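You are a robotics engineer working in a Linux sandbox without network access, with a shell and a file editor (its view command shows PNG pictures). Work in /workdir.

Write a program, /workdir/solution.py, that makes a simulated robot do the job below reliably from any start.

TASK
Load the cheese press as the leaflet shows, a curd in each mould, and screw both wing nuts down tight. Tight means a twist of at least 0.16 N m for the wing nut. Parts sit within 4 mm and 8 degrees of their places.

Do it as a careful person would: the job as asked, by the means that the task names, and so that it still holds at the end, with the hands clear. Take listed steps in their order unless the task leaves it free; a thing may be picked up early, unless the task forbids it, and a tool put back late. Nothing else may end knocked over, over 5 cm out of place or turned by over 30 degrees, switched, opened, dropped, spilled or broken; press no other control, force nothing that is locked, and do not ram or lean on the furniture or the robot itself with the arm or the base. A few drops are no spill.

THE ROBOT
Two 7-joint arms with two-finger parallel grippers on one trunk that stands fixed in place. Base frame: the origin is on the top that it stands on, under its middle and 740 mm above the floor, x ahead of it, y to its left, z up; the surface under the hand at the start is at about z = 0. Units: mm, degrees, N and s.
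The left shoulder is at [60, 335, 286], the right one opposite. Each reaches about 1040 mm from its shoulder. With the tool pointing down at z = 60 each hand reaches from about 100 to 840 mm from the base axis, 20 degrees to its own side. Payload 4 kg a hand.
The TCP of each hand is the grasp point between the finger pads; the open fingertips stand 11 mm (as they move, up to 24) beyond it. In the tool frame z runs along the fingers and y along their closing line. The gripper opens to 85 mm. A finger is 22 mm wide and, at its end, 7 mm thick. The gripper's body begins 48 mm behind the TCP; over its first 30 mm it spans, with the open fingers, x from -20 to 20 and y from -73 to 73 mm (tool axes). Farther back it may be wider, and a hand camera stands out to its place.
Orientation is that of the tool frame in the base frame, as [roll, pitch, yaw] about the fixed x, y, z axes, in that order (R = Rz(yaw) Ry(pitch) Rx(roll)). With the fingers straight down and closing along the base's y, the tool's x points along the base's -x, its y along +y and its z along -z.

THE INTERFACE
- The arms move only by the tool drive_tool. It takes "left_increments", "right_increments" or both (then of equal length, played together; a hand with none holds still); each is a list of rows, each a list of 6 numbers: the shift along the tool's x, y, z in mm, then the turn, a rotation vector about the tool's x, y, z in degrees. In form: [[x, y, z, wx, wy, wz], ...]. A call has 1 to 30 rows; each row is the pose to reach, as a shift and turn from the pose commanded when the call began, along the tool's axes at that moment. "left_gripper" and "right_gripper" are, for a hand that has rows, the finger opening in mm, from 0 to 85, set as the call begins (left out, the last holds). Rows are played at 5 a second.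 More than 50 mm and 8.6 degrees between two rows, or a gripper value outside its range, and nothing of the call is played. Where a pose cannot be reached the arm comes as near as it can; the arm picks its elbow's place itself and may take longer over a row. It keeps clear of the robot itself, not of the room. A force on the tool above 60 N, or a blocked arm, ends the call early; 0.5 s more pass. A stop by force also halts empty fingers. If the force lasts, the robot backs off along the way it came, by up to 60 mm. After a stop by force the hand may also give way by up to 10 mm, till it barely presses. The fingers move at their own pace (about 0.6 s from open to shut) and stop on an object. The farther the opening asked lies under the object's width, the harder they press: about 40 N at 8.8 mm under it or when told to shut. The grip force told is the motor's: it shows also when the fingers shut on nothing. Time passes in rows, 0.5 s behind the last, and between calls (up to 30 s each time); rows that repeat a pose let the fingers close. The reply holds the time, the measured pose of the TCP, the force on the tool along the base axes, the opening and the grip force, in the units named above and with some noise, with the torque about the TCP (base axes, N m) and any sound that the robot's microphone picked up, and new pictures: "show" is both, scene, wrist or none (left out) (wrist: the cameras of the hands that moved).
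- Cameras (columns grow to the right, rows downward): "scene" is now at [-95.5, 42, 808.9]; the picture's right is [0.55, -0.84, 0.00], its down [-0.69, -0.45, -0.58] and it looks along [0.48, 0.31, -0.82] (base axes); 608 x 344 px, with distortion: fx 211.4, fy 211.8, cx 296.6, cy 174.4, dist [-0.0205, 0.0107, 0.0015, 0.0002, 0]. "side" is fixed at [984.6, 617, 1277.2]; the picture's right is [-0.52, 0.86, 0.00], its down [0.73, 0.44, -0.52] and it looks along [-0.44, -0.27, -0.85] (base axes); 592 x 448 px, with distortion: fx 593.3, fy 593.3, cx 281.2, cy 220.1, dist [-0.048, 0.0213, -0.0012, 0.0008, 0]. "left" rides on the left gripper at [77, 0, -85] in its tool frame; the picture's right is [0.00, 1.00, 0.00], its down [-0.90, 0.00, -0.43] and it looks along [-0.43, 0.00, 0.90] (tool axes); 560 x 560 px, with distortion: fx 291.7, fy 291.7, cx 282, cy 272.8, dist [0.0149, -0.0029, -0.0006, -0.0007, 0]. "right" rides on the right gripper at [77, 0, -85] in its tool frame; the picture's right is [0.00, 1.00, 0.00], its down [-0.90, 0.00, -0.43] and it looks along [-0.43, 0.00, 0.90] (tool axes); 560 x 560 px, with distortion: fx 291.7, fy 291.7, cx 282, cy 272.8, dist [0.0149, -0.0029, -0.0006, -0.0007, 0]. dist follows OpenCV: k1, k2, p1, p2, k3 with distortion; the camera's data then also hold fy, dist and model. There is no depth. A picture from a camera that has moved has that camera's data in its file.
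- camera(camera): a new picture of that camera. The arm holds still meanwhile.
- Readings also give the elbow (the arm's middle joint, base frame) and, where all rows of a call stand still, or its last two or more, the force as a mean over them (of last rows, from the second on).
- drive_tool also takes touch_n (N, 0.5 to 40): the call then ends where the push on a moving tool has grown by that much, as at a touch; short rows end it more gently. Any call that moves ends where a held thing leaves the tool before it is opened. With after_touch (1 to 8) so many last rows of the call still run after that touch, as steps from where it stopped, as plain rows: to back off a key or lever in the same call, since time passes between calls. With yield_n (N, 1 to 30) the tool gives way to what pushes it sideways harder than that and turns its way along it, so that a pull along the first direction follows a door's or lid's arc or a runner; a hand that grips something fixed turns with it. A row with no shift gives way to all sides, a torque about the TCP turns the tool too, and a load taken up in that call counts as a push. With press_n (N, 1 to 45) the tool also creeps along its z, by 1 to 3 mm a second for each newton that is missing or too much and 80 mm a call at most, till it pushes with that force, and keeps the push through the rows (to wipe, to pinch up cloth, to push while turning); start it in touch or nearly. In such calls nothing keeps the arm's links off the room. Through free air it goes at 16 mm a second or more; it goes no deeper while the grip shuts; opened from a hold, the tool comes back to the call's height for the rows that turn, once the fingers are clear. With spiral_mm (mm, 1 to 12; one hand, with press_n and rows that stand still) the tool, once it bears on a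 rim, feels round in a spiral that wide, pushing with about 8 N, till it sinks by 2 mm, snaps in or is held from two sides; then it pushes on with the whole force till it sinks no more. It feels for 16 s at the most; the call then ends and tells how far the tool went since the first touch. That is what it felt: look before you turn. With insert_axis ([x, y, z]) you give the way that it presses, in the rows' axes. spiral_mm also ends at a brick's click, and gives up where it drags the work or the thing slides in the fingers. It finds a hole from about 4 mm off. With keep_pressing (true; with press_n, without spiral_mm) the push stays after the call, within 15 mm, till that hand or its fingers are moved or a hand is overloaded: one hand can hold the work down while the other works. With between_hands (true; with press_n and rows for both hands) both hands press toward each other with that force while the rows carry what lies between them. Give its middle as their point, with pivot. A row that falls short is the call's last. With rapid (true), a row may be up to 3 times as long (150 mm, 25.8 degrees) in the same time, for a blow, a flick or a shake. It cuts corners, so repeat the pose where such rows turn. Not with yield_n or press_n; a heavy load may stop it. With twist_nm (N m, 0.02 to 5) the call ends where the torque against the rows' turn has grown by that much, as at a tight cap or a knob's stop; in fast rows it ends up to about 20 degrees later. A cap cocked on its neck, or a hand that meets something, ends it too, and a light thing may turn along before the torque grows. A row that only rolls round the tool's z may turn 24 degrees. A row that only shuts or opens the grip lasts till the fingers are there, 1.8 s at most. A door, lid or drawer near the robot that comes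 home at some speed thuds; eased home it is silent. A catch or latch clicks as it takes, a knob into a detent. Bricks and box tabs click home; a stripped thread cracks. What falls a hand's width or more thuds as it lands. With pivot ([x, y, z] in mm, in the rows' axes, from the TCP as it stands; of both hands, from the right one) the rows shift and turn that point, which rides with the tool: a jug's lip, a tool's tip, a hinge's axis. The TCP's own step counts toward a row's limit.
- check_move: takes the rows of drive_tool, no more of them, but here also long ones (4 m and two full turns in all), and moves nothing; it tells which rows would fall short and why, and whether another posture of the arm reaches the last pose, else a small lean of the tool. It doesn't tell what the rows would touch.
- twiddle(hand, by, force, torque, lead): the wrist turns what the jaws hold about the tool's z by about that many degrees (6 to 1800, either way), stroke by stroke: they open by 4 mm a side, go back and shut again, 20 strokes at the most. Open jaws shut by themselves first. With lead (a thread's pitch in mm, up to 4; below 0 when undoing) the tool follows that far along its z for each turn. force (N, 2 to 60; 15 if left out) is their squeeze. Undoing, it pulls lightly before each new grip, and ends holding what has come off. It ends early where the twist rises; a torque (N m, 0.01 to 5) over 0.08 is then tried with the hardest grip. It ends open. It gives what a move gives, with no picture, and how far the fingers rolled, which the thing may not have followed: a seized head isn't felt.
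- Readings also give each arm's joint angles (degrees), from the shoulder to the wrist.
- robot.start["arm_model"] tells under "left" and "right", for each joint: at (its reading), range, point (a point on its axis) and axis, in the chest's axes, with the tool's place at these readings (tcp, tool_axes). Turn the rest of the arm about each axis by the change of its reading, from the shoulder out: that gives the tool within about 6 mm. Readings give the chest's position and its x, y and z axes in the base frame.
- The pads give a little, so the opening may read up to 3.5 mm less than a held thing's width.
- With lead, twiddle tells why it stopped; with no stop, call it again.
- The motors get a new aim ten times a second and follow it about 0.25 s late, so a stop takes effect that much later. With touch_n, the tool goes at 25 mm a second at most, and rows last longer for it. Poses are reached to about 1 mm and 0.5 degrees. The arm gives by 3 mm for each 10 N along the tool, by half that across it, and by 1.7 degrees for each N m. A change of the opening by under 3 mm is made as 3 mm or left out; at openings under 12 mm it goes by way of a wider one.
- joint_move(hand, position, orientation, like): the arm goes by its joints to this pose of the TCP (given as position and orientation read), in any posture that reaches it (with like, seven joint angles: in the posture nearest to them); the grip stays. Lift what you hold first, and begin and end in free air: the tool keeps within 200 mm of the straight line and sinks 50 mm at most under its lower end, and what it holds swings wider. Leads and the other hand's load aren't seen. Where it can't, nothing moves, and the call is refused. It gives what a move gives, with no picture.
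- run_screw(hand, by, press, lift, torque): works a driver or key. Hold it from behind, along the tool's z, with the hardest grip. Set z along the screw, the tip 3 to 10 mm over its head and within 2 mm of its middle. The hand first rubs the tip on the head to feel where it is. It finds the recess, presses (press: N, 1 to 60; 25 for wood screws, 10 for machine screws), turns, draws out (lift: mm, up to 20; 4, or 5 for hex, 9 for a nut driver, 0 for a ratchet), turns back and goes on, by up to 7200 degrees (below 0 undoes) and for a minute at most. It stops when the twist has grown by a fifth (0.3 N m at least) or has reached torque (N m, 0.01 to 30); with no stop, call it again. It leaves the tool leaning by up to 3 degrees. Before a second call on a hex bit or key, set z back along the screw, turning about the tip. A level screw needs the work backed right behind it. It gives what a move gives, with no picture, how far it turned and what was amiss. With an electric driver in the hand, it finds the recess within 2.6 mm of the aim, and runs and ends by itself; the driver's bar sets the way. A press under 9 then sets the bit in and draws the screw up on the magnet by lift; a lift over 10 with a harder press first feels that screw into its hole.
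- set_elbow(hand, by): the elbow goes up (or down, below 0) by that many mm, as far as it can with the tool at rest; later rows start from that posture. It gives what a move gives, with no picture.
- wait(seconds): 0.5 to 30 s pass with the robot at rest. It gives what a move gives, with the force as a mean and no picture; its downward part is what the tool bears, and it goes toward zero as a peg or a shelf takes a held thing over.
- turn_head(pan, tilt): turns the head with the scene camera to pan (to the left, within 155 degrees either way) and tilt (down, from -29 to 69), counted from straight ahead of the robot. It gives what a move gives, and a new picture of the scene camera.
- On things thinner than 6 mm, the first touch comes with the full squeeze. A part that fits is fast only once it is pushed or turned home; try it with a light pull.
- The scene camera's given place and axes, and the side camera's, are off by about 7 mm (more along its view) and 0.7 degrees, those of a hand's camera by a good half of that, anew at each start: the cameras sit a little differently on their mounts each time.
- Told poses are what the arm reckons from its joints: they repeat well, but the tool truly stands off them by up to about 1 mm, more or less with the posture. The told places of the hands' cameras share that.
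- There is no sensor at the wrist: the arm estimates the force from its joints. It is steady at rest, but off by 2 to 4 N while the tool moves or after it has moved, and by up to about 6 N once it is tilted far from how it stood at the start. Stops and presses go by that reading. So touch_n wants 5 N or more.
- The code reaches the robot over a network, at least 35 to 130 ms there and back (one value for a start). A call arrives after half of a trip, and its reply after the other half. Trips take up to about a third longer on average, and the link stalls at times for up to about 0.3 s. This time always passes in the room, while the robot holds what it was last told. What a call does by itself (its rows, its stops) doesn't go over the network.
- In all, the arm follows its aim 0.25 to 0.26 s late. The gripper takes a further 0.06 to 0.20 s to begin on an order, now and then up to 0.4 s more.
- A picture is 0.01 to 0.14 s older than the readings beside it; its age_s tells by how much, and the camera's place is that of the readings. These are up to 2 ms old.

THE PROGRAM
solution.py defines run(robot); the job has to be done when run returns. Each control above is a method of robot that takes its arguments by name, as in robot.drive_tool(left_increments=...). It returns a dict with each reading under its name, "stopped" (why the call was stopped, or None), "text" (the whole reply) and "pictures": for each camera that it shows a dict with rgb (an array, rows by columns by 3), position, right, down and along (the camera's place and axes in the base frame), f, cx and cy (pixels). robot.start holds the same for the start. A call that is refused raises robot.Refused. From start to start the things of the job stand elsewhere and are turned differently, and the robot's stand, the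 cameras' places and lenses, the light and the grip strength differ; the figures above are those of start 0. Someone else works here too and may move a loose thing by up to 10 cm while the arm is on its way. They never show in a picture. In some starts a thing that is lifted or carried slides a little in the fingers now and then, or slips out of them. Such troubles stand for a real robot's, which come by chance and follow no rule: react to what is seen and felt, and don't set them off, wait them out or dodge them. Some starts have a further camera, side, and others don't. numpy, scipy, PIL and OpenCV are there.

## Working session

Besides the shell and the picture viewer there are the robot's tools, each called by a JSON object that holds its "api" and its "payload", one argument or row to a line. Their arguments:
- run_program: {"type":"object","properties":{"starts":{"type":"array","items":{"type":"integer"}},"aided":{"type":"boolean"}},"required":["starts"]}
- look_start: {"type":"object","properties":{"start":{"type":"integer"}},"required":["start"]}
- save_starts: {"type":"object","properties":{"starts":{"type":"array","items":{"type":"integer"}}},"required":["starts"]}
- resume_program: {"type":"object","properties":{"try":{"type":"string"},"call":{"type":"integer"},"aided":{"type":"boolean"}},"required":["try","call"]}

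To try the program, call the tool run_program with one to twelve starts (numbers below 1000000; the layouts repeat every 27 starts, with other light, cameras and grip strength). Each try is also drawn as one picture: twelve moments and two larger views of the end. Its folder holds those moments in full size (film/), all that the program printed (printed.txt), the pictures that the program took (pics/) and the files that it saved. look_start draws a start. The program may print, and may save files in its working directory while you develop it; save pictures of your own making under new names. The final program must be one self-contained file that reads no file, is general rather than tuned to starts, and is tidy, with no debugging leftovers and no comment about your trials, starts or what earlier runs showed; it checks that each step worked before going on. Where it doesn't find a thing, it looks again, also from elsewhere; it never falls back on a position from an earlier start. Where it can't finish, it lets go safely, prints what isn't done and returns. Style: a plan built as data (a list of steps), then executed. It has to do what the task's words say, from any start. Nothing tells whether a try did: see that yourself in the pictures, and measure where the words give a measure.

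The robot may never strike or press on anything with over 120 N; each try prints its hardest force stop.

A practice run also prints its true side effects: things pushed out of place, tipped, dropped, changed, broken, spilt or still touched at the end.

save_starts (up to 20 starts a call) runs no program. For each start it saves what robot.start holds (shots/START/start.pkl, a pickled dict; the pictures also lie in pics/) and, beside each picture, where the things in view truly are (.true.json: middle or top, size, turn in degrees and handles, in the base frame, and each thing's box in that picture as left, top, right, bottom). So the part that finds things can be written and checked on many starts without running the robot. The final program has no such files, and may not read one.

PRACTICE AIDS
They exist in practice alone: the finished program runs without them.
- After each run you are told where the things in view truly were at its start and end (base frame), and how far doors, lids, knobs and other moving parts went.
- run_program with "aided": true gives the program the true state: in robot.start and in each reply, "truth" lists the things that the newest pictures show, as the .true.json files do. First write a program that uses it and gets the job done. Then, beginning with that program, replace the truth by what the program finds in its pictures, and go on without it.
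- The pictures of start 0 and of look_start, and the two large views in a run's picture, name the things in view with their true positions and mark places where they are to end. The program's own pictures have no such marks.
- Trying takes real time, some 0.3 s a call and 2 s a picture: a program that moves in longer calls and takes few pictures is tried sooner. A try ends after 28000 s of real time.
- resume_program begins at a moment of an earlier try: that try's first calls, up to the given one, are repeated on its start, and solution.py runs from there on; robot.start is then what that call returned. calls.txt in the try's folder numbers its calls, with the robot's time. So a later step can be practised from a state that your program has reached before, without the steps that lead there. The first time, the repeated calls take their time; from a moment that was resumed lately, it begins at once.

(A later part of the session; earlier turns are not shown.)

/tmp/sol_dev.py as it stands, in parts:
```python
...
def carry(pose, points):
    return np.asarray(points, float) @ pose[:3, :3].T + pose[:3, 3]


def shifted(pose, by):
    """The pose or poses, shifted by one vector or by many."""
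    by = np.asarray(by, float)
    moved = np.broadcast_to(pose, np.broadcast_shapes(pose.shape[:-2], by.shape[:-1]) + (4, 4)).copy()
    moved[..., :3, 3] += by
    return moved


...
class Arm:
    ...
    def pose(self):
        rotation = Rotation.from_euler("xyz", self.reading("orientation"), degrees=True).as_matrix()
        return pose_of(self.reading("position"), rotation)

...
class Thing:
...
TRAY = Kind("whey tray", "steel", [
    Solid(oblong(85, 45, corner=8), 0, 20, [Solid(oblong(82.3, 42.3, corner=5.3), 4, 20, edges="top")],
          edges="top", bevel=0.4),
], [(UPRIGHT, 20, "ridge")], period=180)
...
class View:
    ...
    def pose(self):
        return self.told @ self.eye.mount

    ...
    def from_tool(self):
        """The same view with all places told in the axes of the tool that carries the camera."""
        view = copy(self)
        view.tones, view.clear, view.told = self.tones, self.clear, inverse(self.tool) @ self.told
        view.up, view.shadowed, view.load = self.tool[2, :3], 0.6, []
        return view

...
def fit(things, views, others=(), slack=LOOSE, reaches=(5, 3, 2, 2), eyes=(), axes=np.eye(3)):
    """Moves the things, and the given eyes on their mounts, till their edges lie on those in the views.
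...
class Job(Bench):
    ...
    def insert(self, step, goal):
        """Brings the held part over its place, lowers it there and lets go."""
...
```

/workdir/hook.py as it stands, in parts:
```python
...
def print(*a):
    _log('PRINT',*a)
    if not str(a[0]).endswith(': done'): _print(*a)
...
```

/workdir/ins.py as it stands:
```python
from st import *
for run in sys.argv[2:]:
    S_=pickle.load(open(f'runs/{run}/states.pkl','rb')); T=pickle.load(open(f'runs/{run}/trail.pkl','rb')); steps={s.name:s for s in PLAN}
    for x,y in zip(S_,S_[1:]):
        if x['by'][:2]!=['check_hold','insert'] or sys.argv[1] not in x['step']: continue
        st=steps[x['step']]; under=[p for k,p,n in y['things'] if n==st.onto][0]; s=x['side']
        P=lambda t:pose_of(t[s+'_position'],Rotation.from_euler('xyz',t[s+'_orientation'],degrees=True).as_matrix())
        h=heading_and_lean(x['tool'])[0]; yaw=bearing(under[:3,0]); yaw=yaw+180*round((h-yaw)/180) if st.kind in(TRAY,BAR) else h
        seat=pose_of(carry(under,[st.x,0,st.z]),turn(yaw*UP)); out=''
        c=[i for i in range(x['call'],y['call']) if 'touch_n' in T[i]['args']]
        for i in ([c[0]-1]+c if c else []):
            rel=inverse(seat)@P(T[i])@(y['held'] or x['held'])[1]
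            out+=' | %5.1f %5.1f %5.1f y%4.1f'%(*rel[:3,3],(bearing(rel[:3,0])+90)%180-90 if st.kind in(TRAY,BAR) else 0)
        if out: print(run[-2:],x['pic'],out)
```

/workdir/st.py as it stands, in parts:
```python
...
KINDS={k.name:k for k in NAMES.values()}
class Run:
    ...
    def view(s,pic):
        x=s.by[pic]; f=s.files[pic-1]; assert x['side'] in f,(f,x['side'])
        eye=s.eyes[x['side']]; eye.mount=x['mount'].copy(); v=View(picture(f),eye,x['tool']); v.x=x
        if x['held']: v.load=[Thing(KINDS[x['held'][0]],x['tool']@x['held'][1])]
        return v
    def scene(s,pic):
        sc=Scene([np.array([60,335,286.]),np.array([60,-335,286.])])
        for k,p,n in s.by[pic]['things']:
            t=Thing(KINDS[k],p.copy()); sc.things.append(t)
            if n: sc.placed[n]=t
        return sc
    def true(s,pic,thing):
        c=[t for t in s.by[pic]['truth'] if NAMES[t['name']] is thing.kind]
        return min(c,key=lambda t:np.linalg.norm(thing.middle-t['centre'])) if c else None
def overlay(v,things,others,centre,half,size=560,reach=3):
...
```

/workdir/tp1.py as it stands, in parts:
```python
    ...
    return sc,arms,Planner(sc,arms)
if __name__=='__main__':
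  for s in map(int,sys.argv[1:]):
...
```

View /workdir/v/a.png

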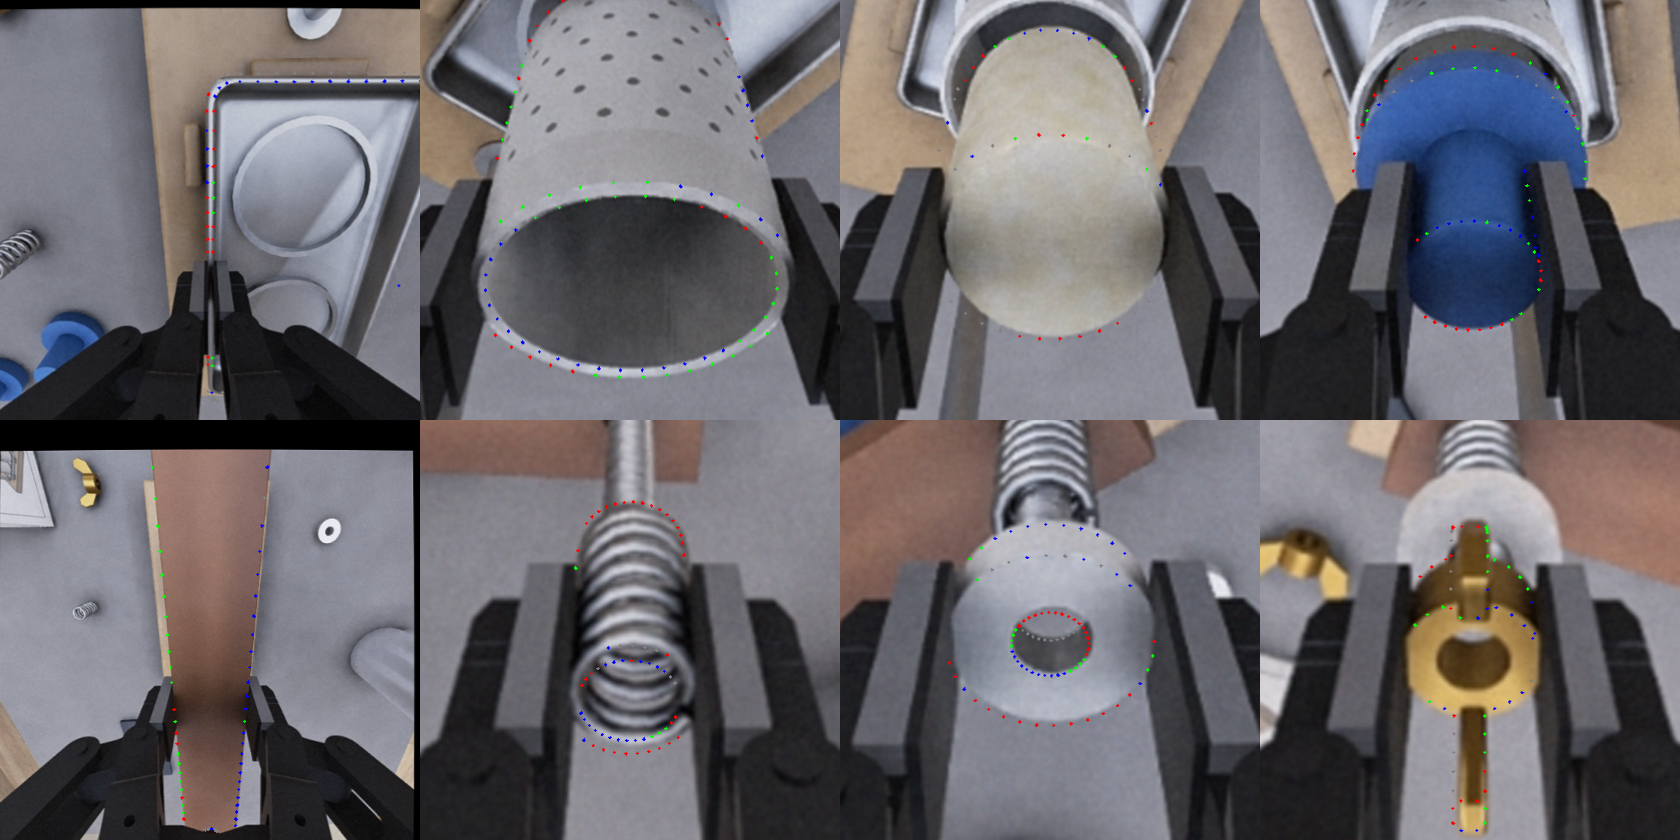

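```bash
cd /workdir && cat > ih.py <<'E'
from st import *
import collections
RUNS=['022_start39','022_start40','022_start41','022_start4','022_start7']
def cases(runs=RUNS,most=3):
    for run in runs:
        r=Run(run); groups=[]
        for x in r.S:
            if not x['held']: continue
            if x['by'][0]=='pick': groups.append([])
            else: groups[-1].append(x)
        for g in groups:
            ds=[]
            for x in g:
                k=KINDS[x['held'][0]]; th=Thing(k,x['tool']@g[0]['held'][1]); t=r.true(x['pic'],th)
                ds.append(x['tool'][:3,:3].T@(t['centre']-th.middle)); x['tt']=t['tilt']
            ds=np.array(ds)
            for x,d in list(zip(g,ds))[:most]:
                near=np.abs(ds-d).max(1)<1.6
                yield run,r,x,Thing(KINDS[x['held'][0]],g[0]['held'][1].copy()),ds[near].mean(0)
if __name__=='__main__':
  out=collections.defaultdict(list)
  for run,r,x,load,d in cases():
    c=r.view(x['pic']).from_tool(); down=-c.up; ax=np.stack([np.cross([0,1,0],down),[0,1,0],down],1); d=ax.T@d
    a=replace(load); fit([a],[c],(),(3,.3,.01,1 if a.kind is TRAY else .01,.3,.01),(5,3,2,2),axes=ax)
    B=[]
    for s in range(-1,15,2):
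        b=replace(load,pose=shifted(load.pose,s*down)); fit([b],[c],(),(.01,.3,3,1 if a.kind is TRAY else .01,.3,.01),(4,3,2),axes=ax); B.append(b)
    b=max(B,key=lambda b:b.score); da=ax.T@(a.middle-load.middle); db=ax.T@(b.middle-load.middle)
    second=max([o.score for o in B if np.linalg.norm(o.middle-b.middle)>1.5],default=0)
    out[load.kind.name].append([d[0],d[1],d[2],a.score,da[0],da[1],b.score,db[2],second])
    if abs(d[2])>1.7 or abs(db[2]-d[2])>2: print(run[-2:],x['pic'],load.kind.name,'true',d.round(1),x['tt'],'A %.2f %.1f  B %.2f %.1f (%.2f)'%(a.score,da[0],b.score,db[2],second),Rotation.from_matrix(b.pose[:3,:3]@load.pose[:3,:3].T).as_rotvec(degrees=True).round(1))
  for k,v in out.items():
    v=np.array(v); v=v[np.abs(v[:,2])<1.7]
    print(k,len(v),'x prior %.2f+-%.2f  fit %.2f+-%.2f'%(v[:,0].mean(),v[:,0].std(),(v[:,0]-v[:,4]).mean(),(v[:,0]-v[:,4]).std()),'dy %.2f+-%.2f'%(v[:,5].mean(),v[:,5].std()),'zB %.2f+-%.2f'%(v[:,7].mean(),v[:,7].std()),'scoreA %.2f min %.2f second %.2f'%(v[:,3].mean(),v[:,3].min(),v[:,8].mean()))
E
python ih.py
```

```text
39 22 whey tray true [ 0.6 -0.6  6.5] 2 A 0.34 -0.5  B 0.70 8.2 (0.44) [ 0.5 -0.2  0. ]
39 23 whey tray true [ 0.6 -0.6  6.5] 2 A 0.31 -0.4  B 0.69 8.9 (0.44) [-0.5 -0.2 -0. ]
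39 24 whey tray true [ 0.6 -0.6  6.5] 2 A 0.34 -0.5  B 0.69 7.3 (0.45) [ 0.5 -0.  -0. ]
39 35 whey tray true [-1.   0.6 -0.1] 1 A 0.70 -0.3  B 0.75 2.4 (0.41) [ 1.1 -0.1  0.2]
39 36 whey tray true [-1.   0.6 -0. ] 1 A 0.75 -0.2  B 0.76 2.4 (0.73) [ 1.3 -0.1  0.3]
39 50 mould true [1.  0.2 8.4] 2 A 0.14 1.5  B 0.66 9.4 (0.37) [0.  0.5 0. ]
39 51 mould true [1.  0.2 8.4] 2 A 0.11 1.1  B 0.66 8.8 (0.38) [0.  0.7 0. ]
39 52 mould true [1.6 0.2 7.8] 3 A 0.08 0.9  B 0.55 9.1 (0.40) [0.  0.6 0. ]
39 63 mould true [ 0.2 -0.6  3.1] 0 A 0.49 0.3  B 0.74 2.6 (0.50) [ 0.   0.3 -0. ]
39 64 mould true [ 0.2 -0.6  3.1] 0 A 0.48 0.3  B 0.75 2.4 (0.50) [ 0.   0.2 -0. ]
39 65 mould true [ 0.2 -0.6  3.1] 0 A 0.50 -0.1  B 0.72 2.2 (0.49) [0.  0.4 0. ]
39 114 spring true [-2.   0.1  0.2] 0 A 0.43 0.8  B 0.44 5.4 (0.43) [0.  0.1 0. ]
39 154 wing nut true [ 0.7 -0.2  0.1] 1 A 0.58 0.5  B 0.68 -2.1 (0.20) [ 0.   0.2 -0. ]
40 46 whey tray true [-0.5  0.3  0.4] 1 A 0.78 -0.1  B 0.78 2.4 (0.38) [0.6 0.  0.1]
40 59 whey tray true [-0.6  0.3  0.3] 0 A 0.58 -0.4  B 0.83 2.6 (0.43) [ 0.8 -0.5  0.2]
40 60 whey tray true [-0.6  0.3  0.3] 0 A 0.63 -0.4  B 0.83 2.4 (0.46) [ 0.9 -0.5  0.2]
40 139 pressing bar true [ 1.  -0.1 -2.3] 6 A 0.30 -0.5  B 0.35 1.5 (0.28) [ 0.  -0.2  0. ]
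40 140 pressing bar true [ 1.3 -0.2 -2.2] 6 A 0.31 -0.2  B 0.33 0.6 (0.27) [ 0.  -0.2  0. ]
40 141 pressing bar true [ 1.  -0.1 -2.3] 6 A 0.38 -0.5  B 0.38 1.0 (0.37) [-0.  -0.2  0. ]
40 150 spring true [-0.3  0.5  0. ] 0 A 0.50 0.7  B 0.53 13.1 (0.49) [0.  0.1 0. ]
40 151 spring true [-0.3  0.5  0. ] 0 A 0.36 0.3  B 0.42 7.1 (0.38) [0. 0. 0.]
40 158 spring true [-0.7  0.1 -0. ] 0 A 0.52 -1.5  B 0.44 -3.3 (0.43) [-0.   0.1 -0. ]
40 190 wing nut true [-0.2 -0.4  0.8] 0 A 0.44 0.1  B 0.57 -1.7 (0.49) [ 0.   0.1 -0. ]
41 21 whey tray true [ 0.3 -0.4  3.9] 2 A 0.38 -1.1  B 0.82 6.2 (0.44) [ 0.  -0.4  0. ]
41 22 whey tray true [ 0.3 -0.5  4.3] 2 A 0.30 0.0  B 0.85 6.5 (0.64) [-0.2 -0.2 -0. ]
41 23 whey tray true [ 0.3 -0.4  3.8] 2 A 0.61 0.8  B 0.68 4.5 (0.62) [-1.  -0.  -0.2]
41 55 curd true [ 0.3 -0.2  3.7] 2 A 0.21 0.3  B 0.35 4.7 (0.21) [ 0.  -0.2 -0. ]
41 56 curd true [ 0.3 -0.2  3.7] 2 A 0.17 0.6  B 0.33 4.6 (0.17) [-0.  -0.2 -0. ]
41 57 curd true [ 0.3 -0.2  3.7] 1 A 0.17 -0.5  B 0.32 4.9 (0.22) [ 0.   0.1 -0. ]
41 64 curd true [ 0.6 -0.5  5. ] 0 A 0.03 -0.5  B 0.27 5.1 (0.15) [-0.  -0.1  0. ]
41 89 pressing bar true [0.  0.  3.4] 0 A 0.46 -1.8  B 0.78 3.0 (0.70) [-0.   0.2 -0. ]
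41 90 pressing bar true [0.  0.  3.4] 0 A 0.53 -2.0  B 0.78 2.9 (0.73) [-0.   0.2 -0. ]
41 91 pressing bar true [0.1 0.  3.4] 0 A 0.55 2.3  B 0.79 2.1 (0.56) [-0. -0. -0.]
41 103 spring true [-1.7 -0.3  0.2] 1 A 0.42 0.7  B 0.46 5.4 (0.42) [ 0. -0. -0.]
41 104 spring true [-1.7 -0.3  0.2] 1 A 0.46 1.1  B 0.45 5.3 (0.44) [-0.  0.  0.]
t4 29 whey tray true [0.3 0.2 2.1] 1 A 0.47 0.4  B 0.69 3.4 (0.44) [-0.2 -0.1  0. ]
t4 30 whey tray true [0.3 0.2 2.1] 1 A 0.47 0.6  B 0.74 3.1 (0.44) [-0.6 -0.1  0. ]
t4 31 whey tray true [0.3 0.2 2.1] 2 A 0.44 0.5  B 0.62 4.5 (0.42) [ 0.5  0.3 -0. ]
t4 72 curd true [0.1 1.  5.8] 0 A 0.19 0.8  B 0.34 6.7 (0.23) [-0.   0.1 -0. ]
t4 90 follower true [ 1.  -0.2 -0.4] 0 A 0.58 1.1  B 0.65 1.8 (0.20) [-0.  -0.2  0. ]
t4 91 follower true [ 1.  -0.2 -0.4] 0 A 0.61 1.3  B 0.66 2.0 (0.30) [ 0.  -0.1  0. ]
t4 106 spring true [-0.6 -0.2 -0.5] 0 A 0.30 0.0  B 0.38 7.3 (0.37) [0.  0.1 0. ]
t4 111 spring true [-0.1 -0.1 -0.9] 1 A 0.38 1.1  B 0.55 1.3 (0.53) [0.  0.2 0. ]
t4 112 spring true [-0.1 -0.1 -0.9] 1 A 0.50 0.7  B 0.53 4.7 (0.52) [0.  0.1 0. ]
t4 113 spring true [-0.1 -0.1 -0.9] 1 A 0.52 -4.5  B 0.53 -5.7 (0.35) [-0. -0.  0.]
t7 21 whey tray true [ 0.8 -1.1 12.6] 8 A 0.24 0.2  B 0.35 14.7 (0.30) [-0.2  0.   0. ]
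t7 22 whey tray true [ 0.5 -0.9 11.5] 6 A 0.31 0.3  B 0.55 8.6 (0.44) [-0.7 -0.1  0. ]
t7 23 whey tray true [ 0.4 -0.8 10.6] 5 A 0.27 0.4  B 0.61 9.2 (0.46) [-0.4  0.2  0. ]
t7 83 follower true [-0.2  0.2 -0.3] 0 A 0.68 0.5  B 0.77 2.0 (0.31) [ 0. -0. -0.]
t7 99 spring true [-0.5 -1.1  0.3] 1 A 0.52 -1.4  B 0.53 -2.7 (0.36) [-0. -0. -0.]
t7 104 spring true [-0.5 -0.4  0. ] 0 A 0.44 0.8  B 0.55 2.6 (0.46) [-0.   0.2  0. ]
t7 118 washer true [-0.1 -0.2  0.5] 0 A 0.79 -0.6  B 0.74 -2.5 (0.72) [-0.  0. -0.]
t7 119 washer true [-0.1 -0.2  0.5] 0 A 0.79 -0.8  B 0.66 -3.0 (0.61) [0. 0. 0.]
t7 120 washer true [-0.1 -0.2  0.5] 0 A 0.63 -0.5  B 0.64 -2.1 (0.54) [0. 0. 0.]
whey tray 21 x prior -0.40+-0.35  fit -0.27+-0.31 dy 0.47+-0.41 zB 1.53+-0.75 scoreA 0.72 min 0.55 second 0.45
mould 27 x prior 0.10+-0.63  fit 0.08+-0.55 dy 0.27+-0.25 zB 0.10+-0.39 scoreA 0.71 min 0.63 second 0.18
curd 26 x prior 0.10+-0.63  fit -0.33+-0.51 dy 0.01+-0.17 zB 1.02+-0.83 scoreA 0.28 min 0.16 second 0.19
follower 30 x prior 0.25+-0.51  fit 0.12+-0.54 dy 0.21+-0.21 zB 0.56+-0.82 scoreA 0.65 min 0.51 second 0.27
pressing bar 9 x prior 0.32+-0.44  fit 0.83+-1.19 dy 0.29+-0.10 zB -0.91+-0.33 scoreA 0.74 min 0.69 second 0.37
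spring 30 x prior -0.67+-0.62  fit -1.01+-1.39 dy 0.16+-0.16 zB 1.80+-3.53 scoreA 0.46 min 0.30 second 0.41
washer 28 x prior -0.03+-0.73  fit 0.03+-0.41 dy 0.25+-0.19 zB -0.36+-1.12 scoreA 0.67 min 0.44 second 0.26
wing nut 19 x prior -0.41+-0.64  fit -0.24+-0.45 dy 0.16+-0.14 zB -0.43+-0.86 scoreA 0.56 min 0.44 second 0.30
```

```bash
cd /workdir
for k in washer nut spring follower mould bar; do echo $k; python ins.py $k 022_start40 022_start39 | cut -c1-8,35-120| sed 's/y 0.0//g' | head -9; done; for r in 021_start1 021_start4 021_start7 022_start39 022_start40 022_start4 022_start7 022_start41; do grep -A3 "thread" runs/$r/log.txt | grep -E "verify|thread False" | cut -c17-60; done; grep -h "press base" runs/022*/log.txt | awk '{print $6}' | sort -n | awk '$1>0{a[n++]=$1} END{for(i=0;i<n;i+=int(n/25)) printf "%s ",a[i]; print ""}'
```

```text
washer
40 164  |  -0.8  -0.4  15.5  |  -0.1  -0.6   0.7 
40 171  |  -0.6  -0.1  16.1  |  -0.6  -0.1  16.1 
40 172  |  -0.3  -0.1  15.9  |  -0.3   0.3  15.8 
40 173  |   1.0   0.3   0.3 
39 122  |  -0.1   0.2   1.2 
39 129  |  -0.1   0.9  16.1  |   0.4  -0.1   1.2 
nut
40 184  |   0.7   0.9  -0.2  |   0.7   0.9  -0.2 
40 195  |   0.0   0.2   0.3  |   0.0   0.2   0.3 
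39 144  |   0.2  -0.7   0.0  |   0.2  -0.7   0.0 
39 159  |  -0.1  -0.1   0.1  |  -0.1  -0.1   0.1 
spring
40 150  |  -0.0  -0.0   0.8 
40 157  |  -0.2   0.3   0.7 
39 108  |   0.1   0.1   1.4 
39 115  |   0.1  -0.3   1.2 
follower
40 119  |  -0.0  -0.1   1.1 
40 126  |   0.3   0.5  12.4  |   0.5   0.2  12.4 
40 127  |   0.8   0.9  12.0  |  -0.1   0.1  12.2 
40 128  |   1.9  -0.6  12.2  |   1.8  -0.7  12.2 
40 129  |  -1.2  -0.6  12.0  |  -0.8  -1.1  12.2 
40 130  |   0.5   0.5  12.1  |   0.5   0.6  12.0 
40 131  |   0.5  -1.5  12.1  |  -0.1  -2.0  12.0 
40 132  |   3.4   0.3  12.3  |   2.5  -0.1  12.1 
40 133  |  -2.7   0.5   1.0 
mould
40 84  |  -1.1  -0.5   0.4 
40 91  |   0.4  -0.6   3.9  |   0.4  -0.4   3.8 
40 92  |  -0.3  -0.1   3.4  |  -0.4  -0.1   3.4 
40 93  |   1.7  -0.7   3.7  |   1.9  -0.4   3.6 
40 94  |  -1.6   0.0   3.2  |  -1.6  -0.2   3.1 
40 95  |  -0.7   0.7   3.2  |  -0.7   0.7   3.2 
40 96  |   0.5  -1.3   3.2  |   0.6  -0.9   3.1 
40 97  |   2.4  -0.4   3.2  |   2.5  -0.3   3.1 
40 98  |  -3.0  -0.3   1.7  |  -2.8  -0.3   1.7 
bar
40 140  |  -1.2  -0.9  51.6 y-0.1 |  -1.2  -0.9  51.6 y-0.1
40 141  |   0.2   0.7  61.5 y-0.0 |   1.0   1.5  68.1 y 0.1
40 142  |   0.4   1.1  25.7  |   0.3   0.5  27.0 y 0.1
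40 143  |  -1.0   0.3  -3.5 y-0.1
39 100  |  -0.6  -0.1  20.2 y-0.2 |  -0.6   0.2  20.2 y-0.2
39 101  |   0.2  -0.1   0.7 
 verify 0.54 [-1.  -0.1  0. ] err [ 0.  -0.8
  verify 0.56 [ 0.1 -2.1 -0. ] err [ 0.2 -1.
 verify 0.72 [ 0.2 -0.5  0. ] err [-1.4  0.1
  verify 0.71 [ 0.6 -1.3 -0. ] err [-1.8 -0.
 verify 0.78 [-0.5 -0.5  0. ] err [0.5 0.1 1
  verify 0.65 [-0.6 -0.3  0. ] err [ 0.6 -0.
  verify 0.73 [-0.1 -0.1  0. ] err [-0.3 -1.
  verify 0.68 [-0.9  0.6  0. ] err [-1.5  0.
  verify 0.61 [-1.6  0.7  0. ] err [-1.1  1.
]  verify 0.58 [-2.1  0.5  0. ] err [-0.4 -0
 verify 0.74 [ 0.2 -0.2  0. ] err [-1.1  0.4
 verify 0.63 [-0.9 -0.2  0. ] err [0.7 0.4 1
 verify 0.77 [0.5 0.2 0. ] err [-0.9 -0.3  1
0.43 0.78 0.79 0.79 0.80 0.80 0.81 0.82 0.82 0.83 0.83 0.84 0.84 0.85 0.86 0.86 0.86 0.87 0.87 0.87 0.88 0.89 0.89 0.89 0.90 0.90 0.91 0.91 0.92 
```

```bash
cd /workdir && cat > /tmp/v.py <<'E'
import sys; sys.path.insert(0,'/workdir')
from st import *
ims=[]
for run in ('022_start40','022_start7'):
  r=Run(run); seen=set()
  for x,y in zip(r.S,r.S[1:]):
    if x['by'][:2]==['check_hold','insert'] and x['held'][0] not in seen and x['held'][0] in('pressing bar','spring','washer','wing nut'):
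        seen.add(x['held'][0]); v=r.view(x['pic']); sc=r.scene(y['pic'])
        ims.append(overlay(v,list(sc.placed.values()),[],carry(v.pose,[0,0,100]),280,size=480))
cv2.imwrite('v/a.png',np.vstack([np.hstack(ims[:4]),np.hstack(ims[4:])]))
E
python /tmp/v.py
```

```text
Traceback (most recent call last):
  File "/tmp/v.py", line 10, in <module>
    cv2.imwrite('v/a.png',np.vstack([np.hstack(ims[:4]),np.hstack(ims[4:])]))
                          ~~~~~~~~~^^^^^^^^^^^^^^^^^^^^^^^^^^^^^^^^^^^^^^^^^
ValueError: all the input array dimensions except for the concatenation axis must match exactly, but along dimension 1, the array at index 0 has size 1920 and the array at index 1 has size 1440
```

View /workdir/v/a.png

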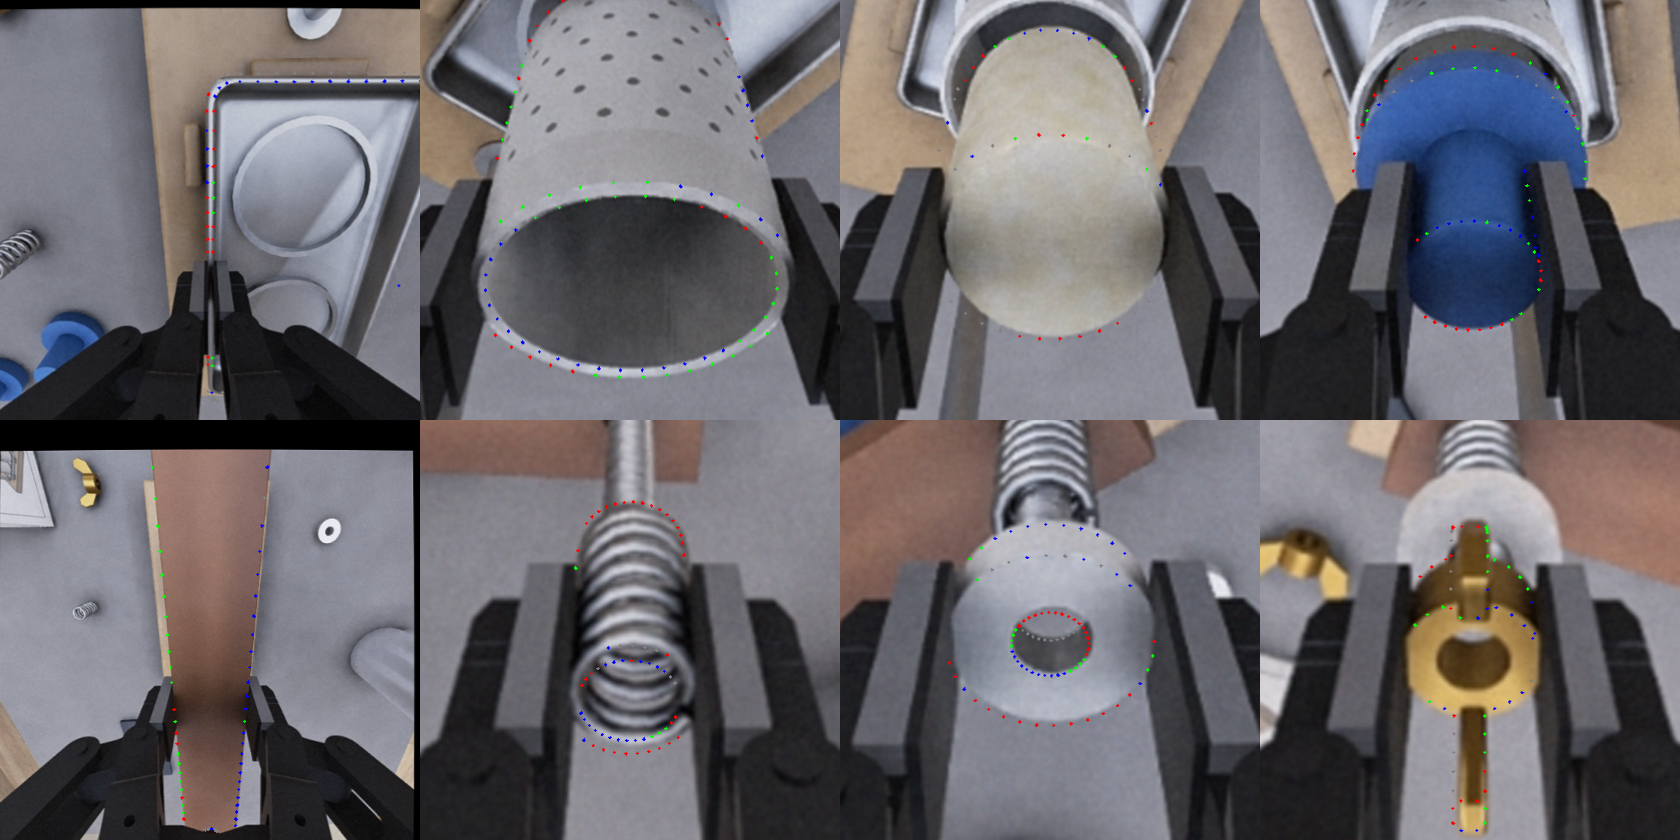

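```bash
cd /workdir && awk '/===== second mould/,/===== first curd/' runs/022_start40/log.txt | grep -v "  stop" | sed -n '2,11p;29,36p' | cut -c1-200; awk '/===== second follower/,/===== bar/' runs/022_start40/log.txt | grep -v "  stop" | sed -n '2,2p;7,11p;29,36p' | cut -c1-200; grep survey runs/022_start40/log.txt; cat > /tmp/v.py <<'E'
import sys; sys.path.insert(0,'/workdir')
from st import *
ims=[]
r=Run('022_start40')
for p in (90,100,125):
        v=r.view(p); sc=r.scene(p+1)
        ims.append(overlay(v,list(sc.placed.values()),[],carry(v.pose,[0,-20,100]),200,size=560))
cv2.imwrite('v/a.png',np.hstack(ims))
E
python /tmp/v.py
```

```text
[375 p86 550s] plan left [360.3 521.5  35. ] tilt 0 hl [-43.1 -12. ] final hl [-102.  -12.] 0.59
[380 p87 560s]  refine mould 0.92 [-0.3 -0.2  0. ] tilt 0.00 err [-0.  -0.8 -0. ] ttilt 0
[382 p88 562s]  refine mould 0.92 [ 0.3 -0.1 -0. ] tilt 0.00 err [ 0.3 -0.9 -0. ] ttilt 0
[387 p88 567s]  lower 0.00 F [0.4, 0.0, -0.5]
[390 p89 570s]  picked w 56.80 F 23.00 strain 7.30
[394 p90 576s]  hold 0.74 d [0. 0. 0.] rot [0. 0. 0.] w 56.80 err [ 0.2 -0.9 -0.2] ttilt 0
[394 p90 576s]  press base 0.00 d [-1.3 -1.6] err [-0.9 -2.1  0. ] ttilt 0 dyaw -0.4 tray 0.77 d [-0.9 -2.3] err [-0.1 -2.9 -0. ] ttilt 0 dyaw -0.4
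[396 p91 578s]  hold 0.68 d [0. 0. 0.] rot [0. 0. 0.] w 56.80 err [-0.5 -0.9 -0.2] ttilt 0
[396 p91 578s]  press base 0.00 d [-0.2 -0.1] err [-1.1 -2.2  0. ] ttilt 0 dyaw -0.4 tray 0.75 d [-0.2 -0. ] err [-0.4 -2.9 -0. ] ttilt 0 dyaw -0.5
[400 p91 582s]  lower 3.85 F [-1.0, -0.5, -1.2]
[451 p97 629s]  lower 3.06 F [0.0, -0.7, 1.2]
[454 p98 631s]  hold 0.65 d [0. 0. 0.] rot [0. 0. 0.] w 56.80 err [ 0.   0.6 -0.5] ttilt 4
[454 p98 631s]  press base 0.00 d [-0.1 -0.2] err [-1.  -2.5  0. ] ttilt 0 dyaw -0.4 tray 0.78 d [-0.2 -0.1] err [-0.4 -3.1 -0. ] ttilt 0 dyaw -0.4
[460 p98 638s]  lower 0.00 F [-0.3, 2.6, 6.8]
[461 p99 638s]  hold 0.65 d [0. 0. 0.] rot [0. 0. 0.] w 56.80 err [ 0.2  0.7 -0.4] ttilt 4
[464 p100 641s]  verify 0.17 [0.4 2.3 0. ] err [ 0.2  0.1 -2. ] ttilt 5
[464 p100 641s] PRINT second mould: done
[464 p100 641s] ===== first curd
[565 p121 754s] plan right [213.7 393.4  22. ] tilt 0 hl [116.  24.] final hl [103.  24.] 1.08
[588 p125 780s]  hold 0.76 d [0. 0. 0.] rot [0. 0. 0.] w 23.50 err [-0.2  0.  -0.1] ttilt 0
[588 p125 780s]  press base 0.00 d [0.5 0.1] err [ 0.  -0.9  0. ] ttilt 0 dyaw -0.3 second mould 0.68 d [-0.2 -0.4] err [ 0.3  3.7 -0. ] ttilt 0
[590 p126 781s]  hold 0.74 d [0. 0. 0.] rot [0. 0. 0.] w 23.50 err [-0.6  0.2  0.6] ttilt 0
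[590 p126 781s]  press base 0.00 d [0.3 0.1] err [ 0.3 -0.8  0. ] ttilt 0 dyaw -0.2 second mould 0.67 d [ 0.1 -0.1] err [ 0.4  3.7 -0. ] ttilt 0
[596 p126 787s]  lower 11.36 F [2.3, -1.1, -2.5]
[650 p132 833s]  lower 11.16 F [0.2, -0.1, -0.3]
[653 p133 835s]  hold 0.75 d [0. 0. 0.] rot [0. 0. 0.] w 23.50 err [-0.5 -0.4  0. ] ttilt 1
[653 p133 835s]  press base 0.00 d [0.2 0.4] err [ 0.2 -0.8  0. ] ttilt 0 dyaw -0.2 second mould 0.68 d [0.5 0.4] err [ 0.7  2.9 -0. ] ttilt 0
[655 p133 838s]  lower 0.00 F [-0.5, 0.5, -0.2]
[656 p134 838s]  hold 0.82 d [0. 0. 0.] rot [0. 0. 0.] w 23.50 err [-0.1  0.1 -0.1] ttilt 1
[659 p135 841s]  verify 0.67 [ 0.9 -3.4  0. ] err [ 0.6 -0.4 -0. ] ttilt 0
[659 p135 841s] PRINT second follower: done
[659 p135 841s] ===== bar
[95 p42 235s] survey 18 [] [array([-2.4, -0.9, -6.3]), array([-0.6, -1.7,  0.5]), array([-1.2,  2.9, -3.2])]
```

View /workdir/v/a.png

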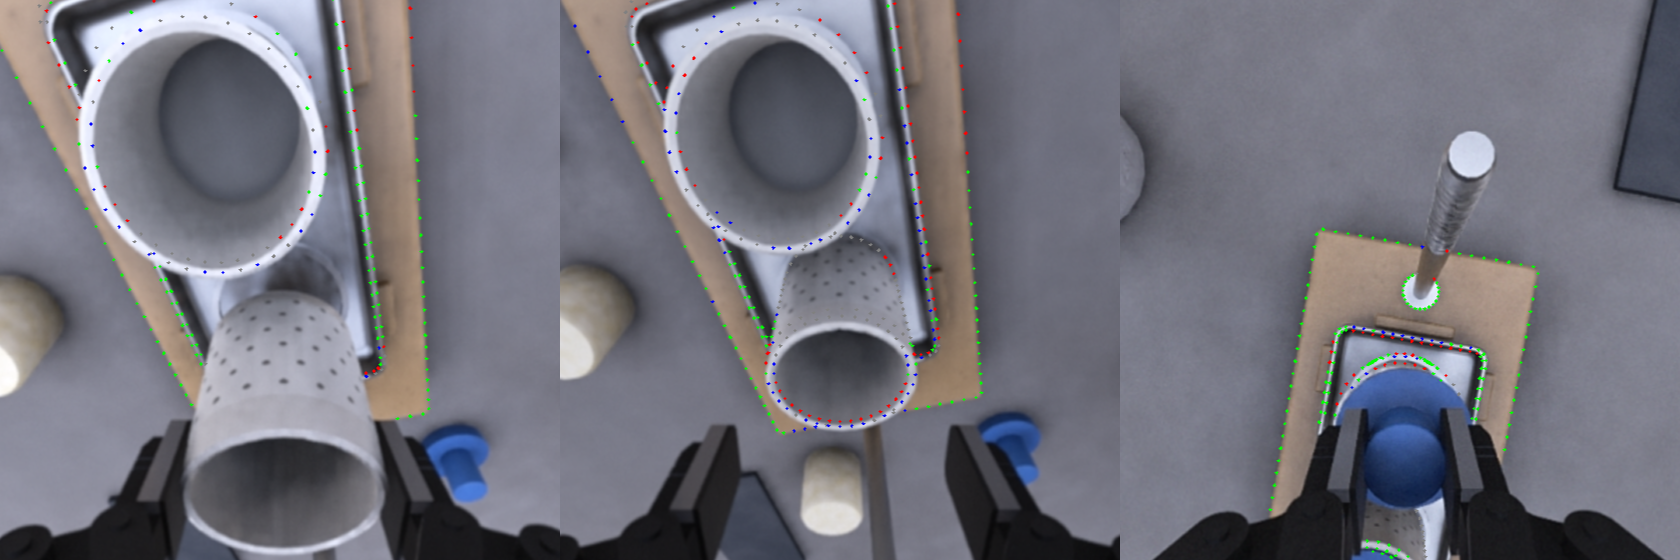

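```bash
cd /workdir
for k in tray mould curd follower bar spring washer; do echo -n "$k: "; grep -h -B1 "$k: done" runs/02[012]*/log.txt | grep verify | awk '{print $5}' | sort -n | tr '\n' ' '; echo; done; cat > tz.py <<'E'
import pickle,sys,numpy as np
for run in sys.argv[1:]:
    T=pickle.load(open(f'runs/{run}/trail.pkl','rb'))
    for i,t in enumerate(T):
        if 'twist_nm' in t['args'] and t['stopped']:
            s=min(('left','right'),key=lambda s:t[s+'_position'][2]); out=''
            for u in T[i:i+22]:
                if s+'_position' not in u: continue
                out+=' %.0f:%.2f/%.0f'%((t[s+'_orientation'][2]-u[s+'_orientation'][2]+180)%360-180,u[s+'_wrist_torque'][2],u[s+'_gripper_width'])
                if u[s+'_gripper_width']>50: break
            print(run[-3:],i,out)
        if t['name']=='set_elbow':
            s=t['args']['hand']; print(i,'elbow',round(t['args']['by']),T[i-1][s+'_elbow'],t[s+'_elbow'],np.round(np.array(t[s+'_position'])-T[i-1][s+'_position'],1),t['stopped'])
E
python tz.py 022_start39 022_start40; python - <<'E'
import pickle
T=pickle.load(open('/workdir/runs/022_start39/trail.pkl','rb')); print(set(k for t in T for k in t))
E
```

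```text
tray: 0.52 0.73 0.73 0.83 0.84 0.85 0.88 0.89 0.92 0.93 0.93 0.93 0.94 
mould: 0.17 0.67 0.67 0.68 0.69 0.70 0.71 0.74 0.74 0.74 0.74 0.75 0.76 0.76 0.77 0.77 0.77 0.77 0.78 0.78 0.78 0.81 
curd: 0.33 0.34 0.38 0.40 0.40 0.41 0.42 0.43 0.43 0.45 0.46 0.46 0.48 0.48 0.49 0.50 0.52 0.52 0.52 0.56 0.57 0.68 
follower: 0.67 0.67 0.71 0.71 0.71 0.75 0.76 0.76 0.77 0.77 0.77 0.77 0.77 0.78 0.79 0.79 0.80 0.81 0.82 0.82 0.82 0.82 
bar: 0.15 0.82 0.82 0.83 0.84 0.86 0.86 0.86 0.86 0.86 0.88 
spring: 0.21 0.32 0.40 0.68 0.74 0.74 0.75 0.76 0.76 0.76 0.77 0.77 0.77 0.77 0.78 0.80 0.81 0.81 0.81 0.82 0.83 0.84 
washer: 0.06 0.35 0.66 0.79 0.79 0.80 0.81 0.81 0.82 0.82 0.83 0.83 0.83 0.84 0.86 0.86 0.86 0.87 0.87 0.87 0.88 0.89 
148 elbow 19 [254.8, 277.0, 655.0] [234.3, 323.0, 669.1] [0.2 0.1 0. ] None
695 elbow 27 [138.0, -41.1, 469.0] [193.8, -11.0, 492.9] [ 0.3 -0.3  0. ] None
t39 802  0:-0.10/19 2:-0.01/25 3:-0.08/25 5:-0.10/25 6:-0.13/25 8:-0.11/25 9:-0.08/25 10:-0.05/26 12:-0.03/25 14:-0.08/25 15:-0.01/26 16:0.09/26 18:0.12/26 19:0.24/26 21:0.51/28 10:-0.07/35 10:-0.06/63
821 elbow 65 [284.9, -420.9, 630.0] [182.9, -338.0, 688.0] [ 0.1  0.1 -0.2] None
866 elbow 27 [200.9, -37.2, 435.1] [257.0, 1.2, 460.0] [ 0.  -0.3  0.2] None
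t39 966  0:0.34/24 2:0.01/26 3:0.12/26 4:0.59/26 -5:-0.01/25 -5:-0.01/62
569 elbow 22 [247.9, -30.1, 513.0] [211.1, -20.9, 529.0] [-0.2  0.   0.4] None
794 elbow 26 [343.0, 89.1, 483.0] [317.1, 75.1, 499.9] [-0.2  0.7  1. ] None
895 elbow 47 [417.0, -257.0, 495.0] [352.8, -165.0, 539.1] [0.2 0.3 0.6] None
t40 999  0:0.11/22 1:0.15/22 2:0.26/23 4:0.49/23 -6:0.06/25 -6:0.05/62
1007 elbow 28 [127.0, 188.7, 677.0] [102.1, 274.0, 701.0] [-0.2  0.2 -0.1] None
1027 elbow 99 [377.0, 107.9, 450.0] [245.9, 55.1, 544.1] [-0.3  0.  -0.3] None
1036 elbow 34 [58.0, 24.9, 575.0] [123.1, 61.9, 604.2] [ 0.2 -0.3 -0.2] None
1038 elbow 18 [34.1, 97.9, 636.0] [74.1, 117.0, 648.9] [0.3 0.  0.2] None
t40 1133  0:0.24/22 1:0.34/23 3:0.36/23 4:0.54/24 -5:0.04/25 -5:0.03/62
{'left_elbow', 'left_orientation', 'right_mean force', 'left_mean force', 'stopped', 'stopped in row 2 (left hand)', 'left_gripper_width', 'stopped in row 15 (left hand)', 'right_orientation', 'left_wrist_torque', 'stopped in row 6 (left hand)', 'head pan, tilt', 'stopped in row 5 (left hand)', 'right_position', 'stopped in row 2 (right hand)', "right joints allow a turn about the tool's z of", 'stopped in row 4 (right hand)', 'taken', 'stopped in row 3 (right hand)', 'left_joint angles', 'right_gripper_width', 'right_elbow', 'right_joint angles', 'args', 'left_position', 'right_grasp_force', 'chest position', 'stopped in row 16 (left hand)', 'time', 'name', 'right_ft_force', "left joints allow a turn about the tool's z of", 'chest axes', 'every row is in reach', 'left_grasp_force', 'text', 'stopped in row 3 (left hand)', 'right_wrist_torque', 'stopped in row 4 (left hand)', 'left_ft_force', 'stopped in row 12 (right hand)'}
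```

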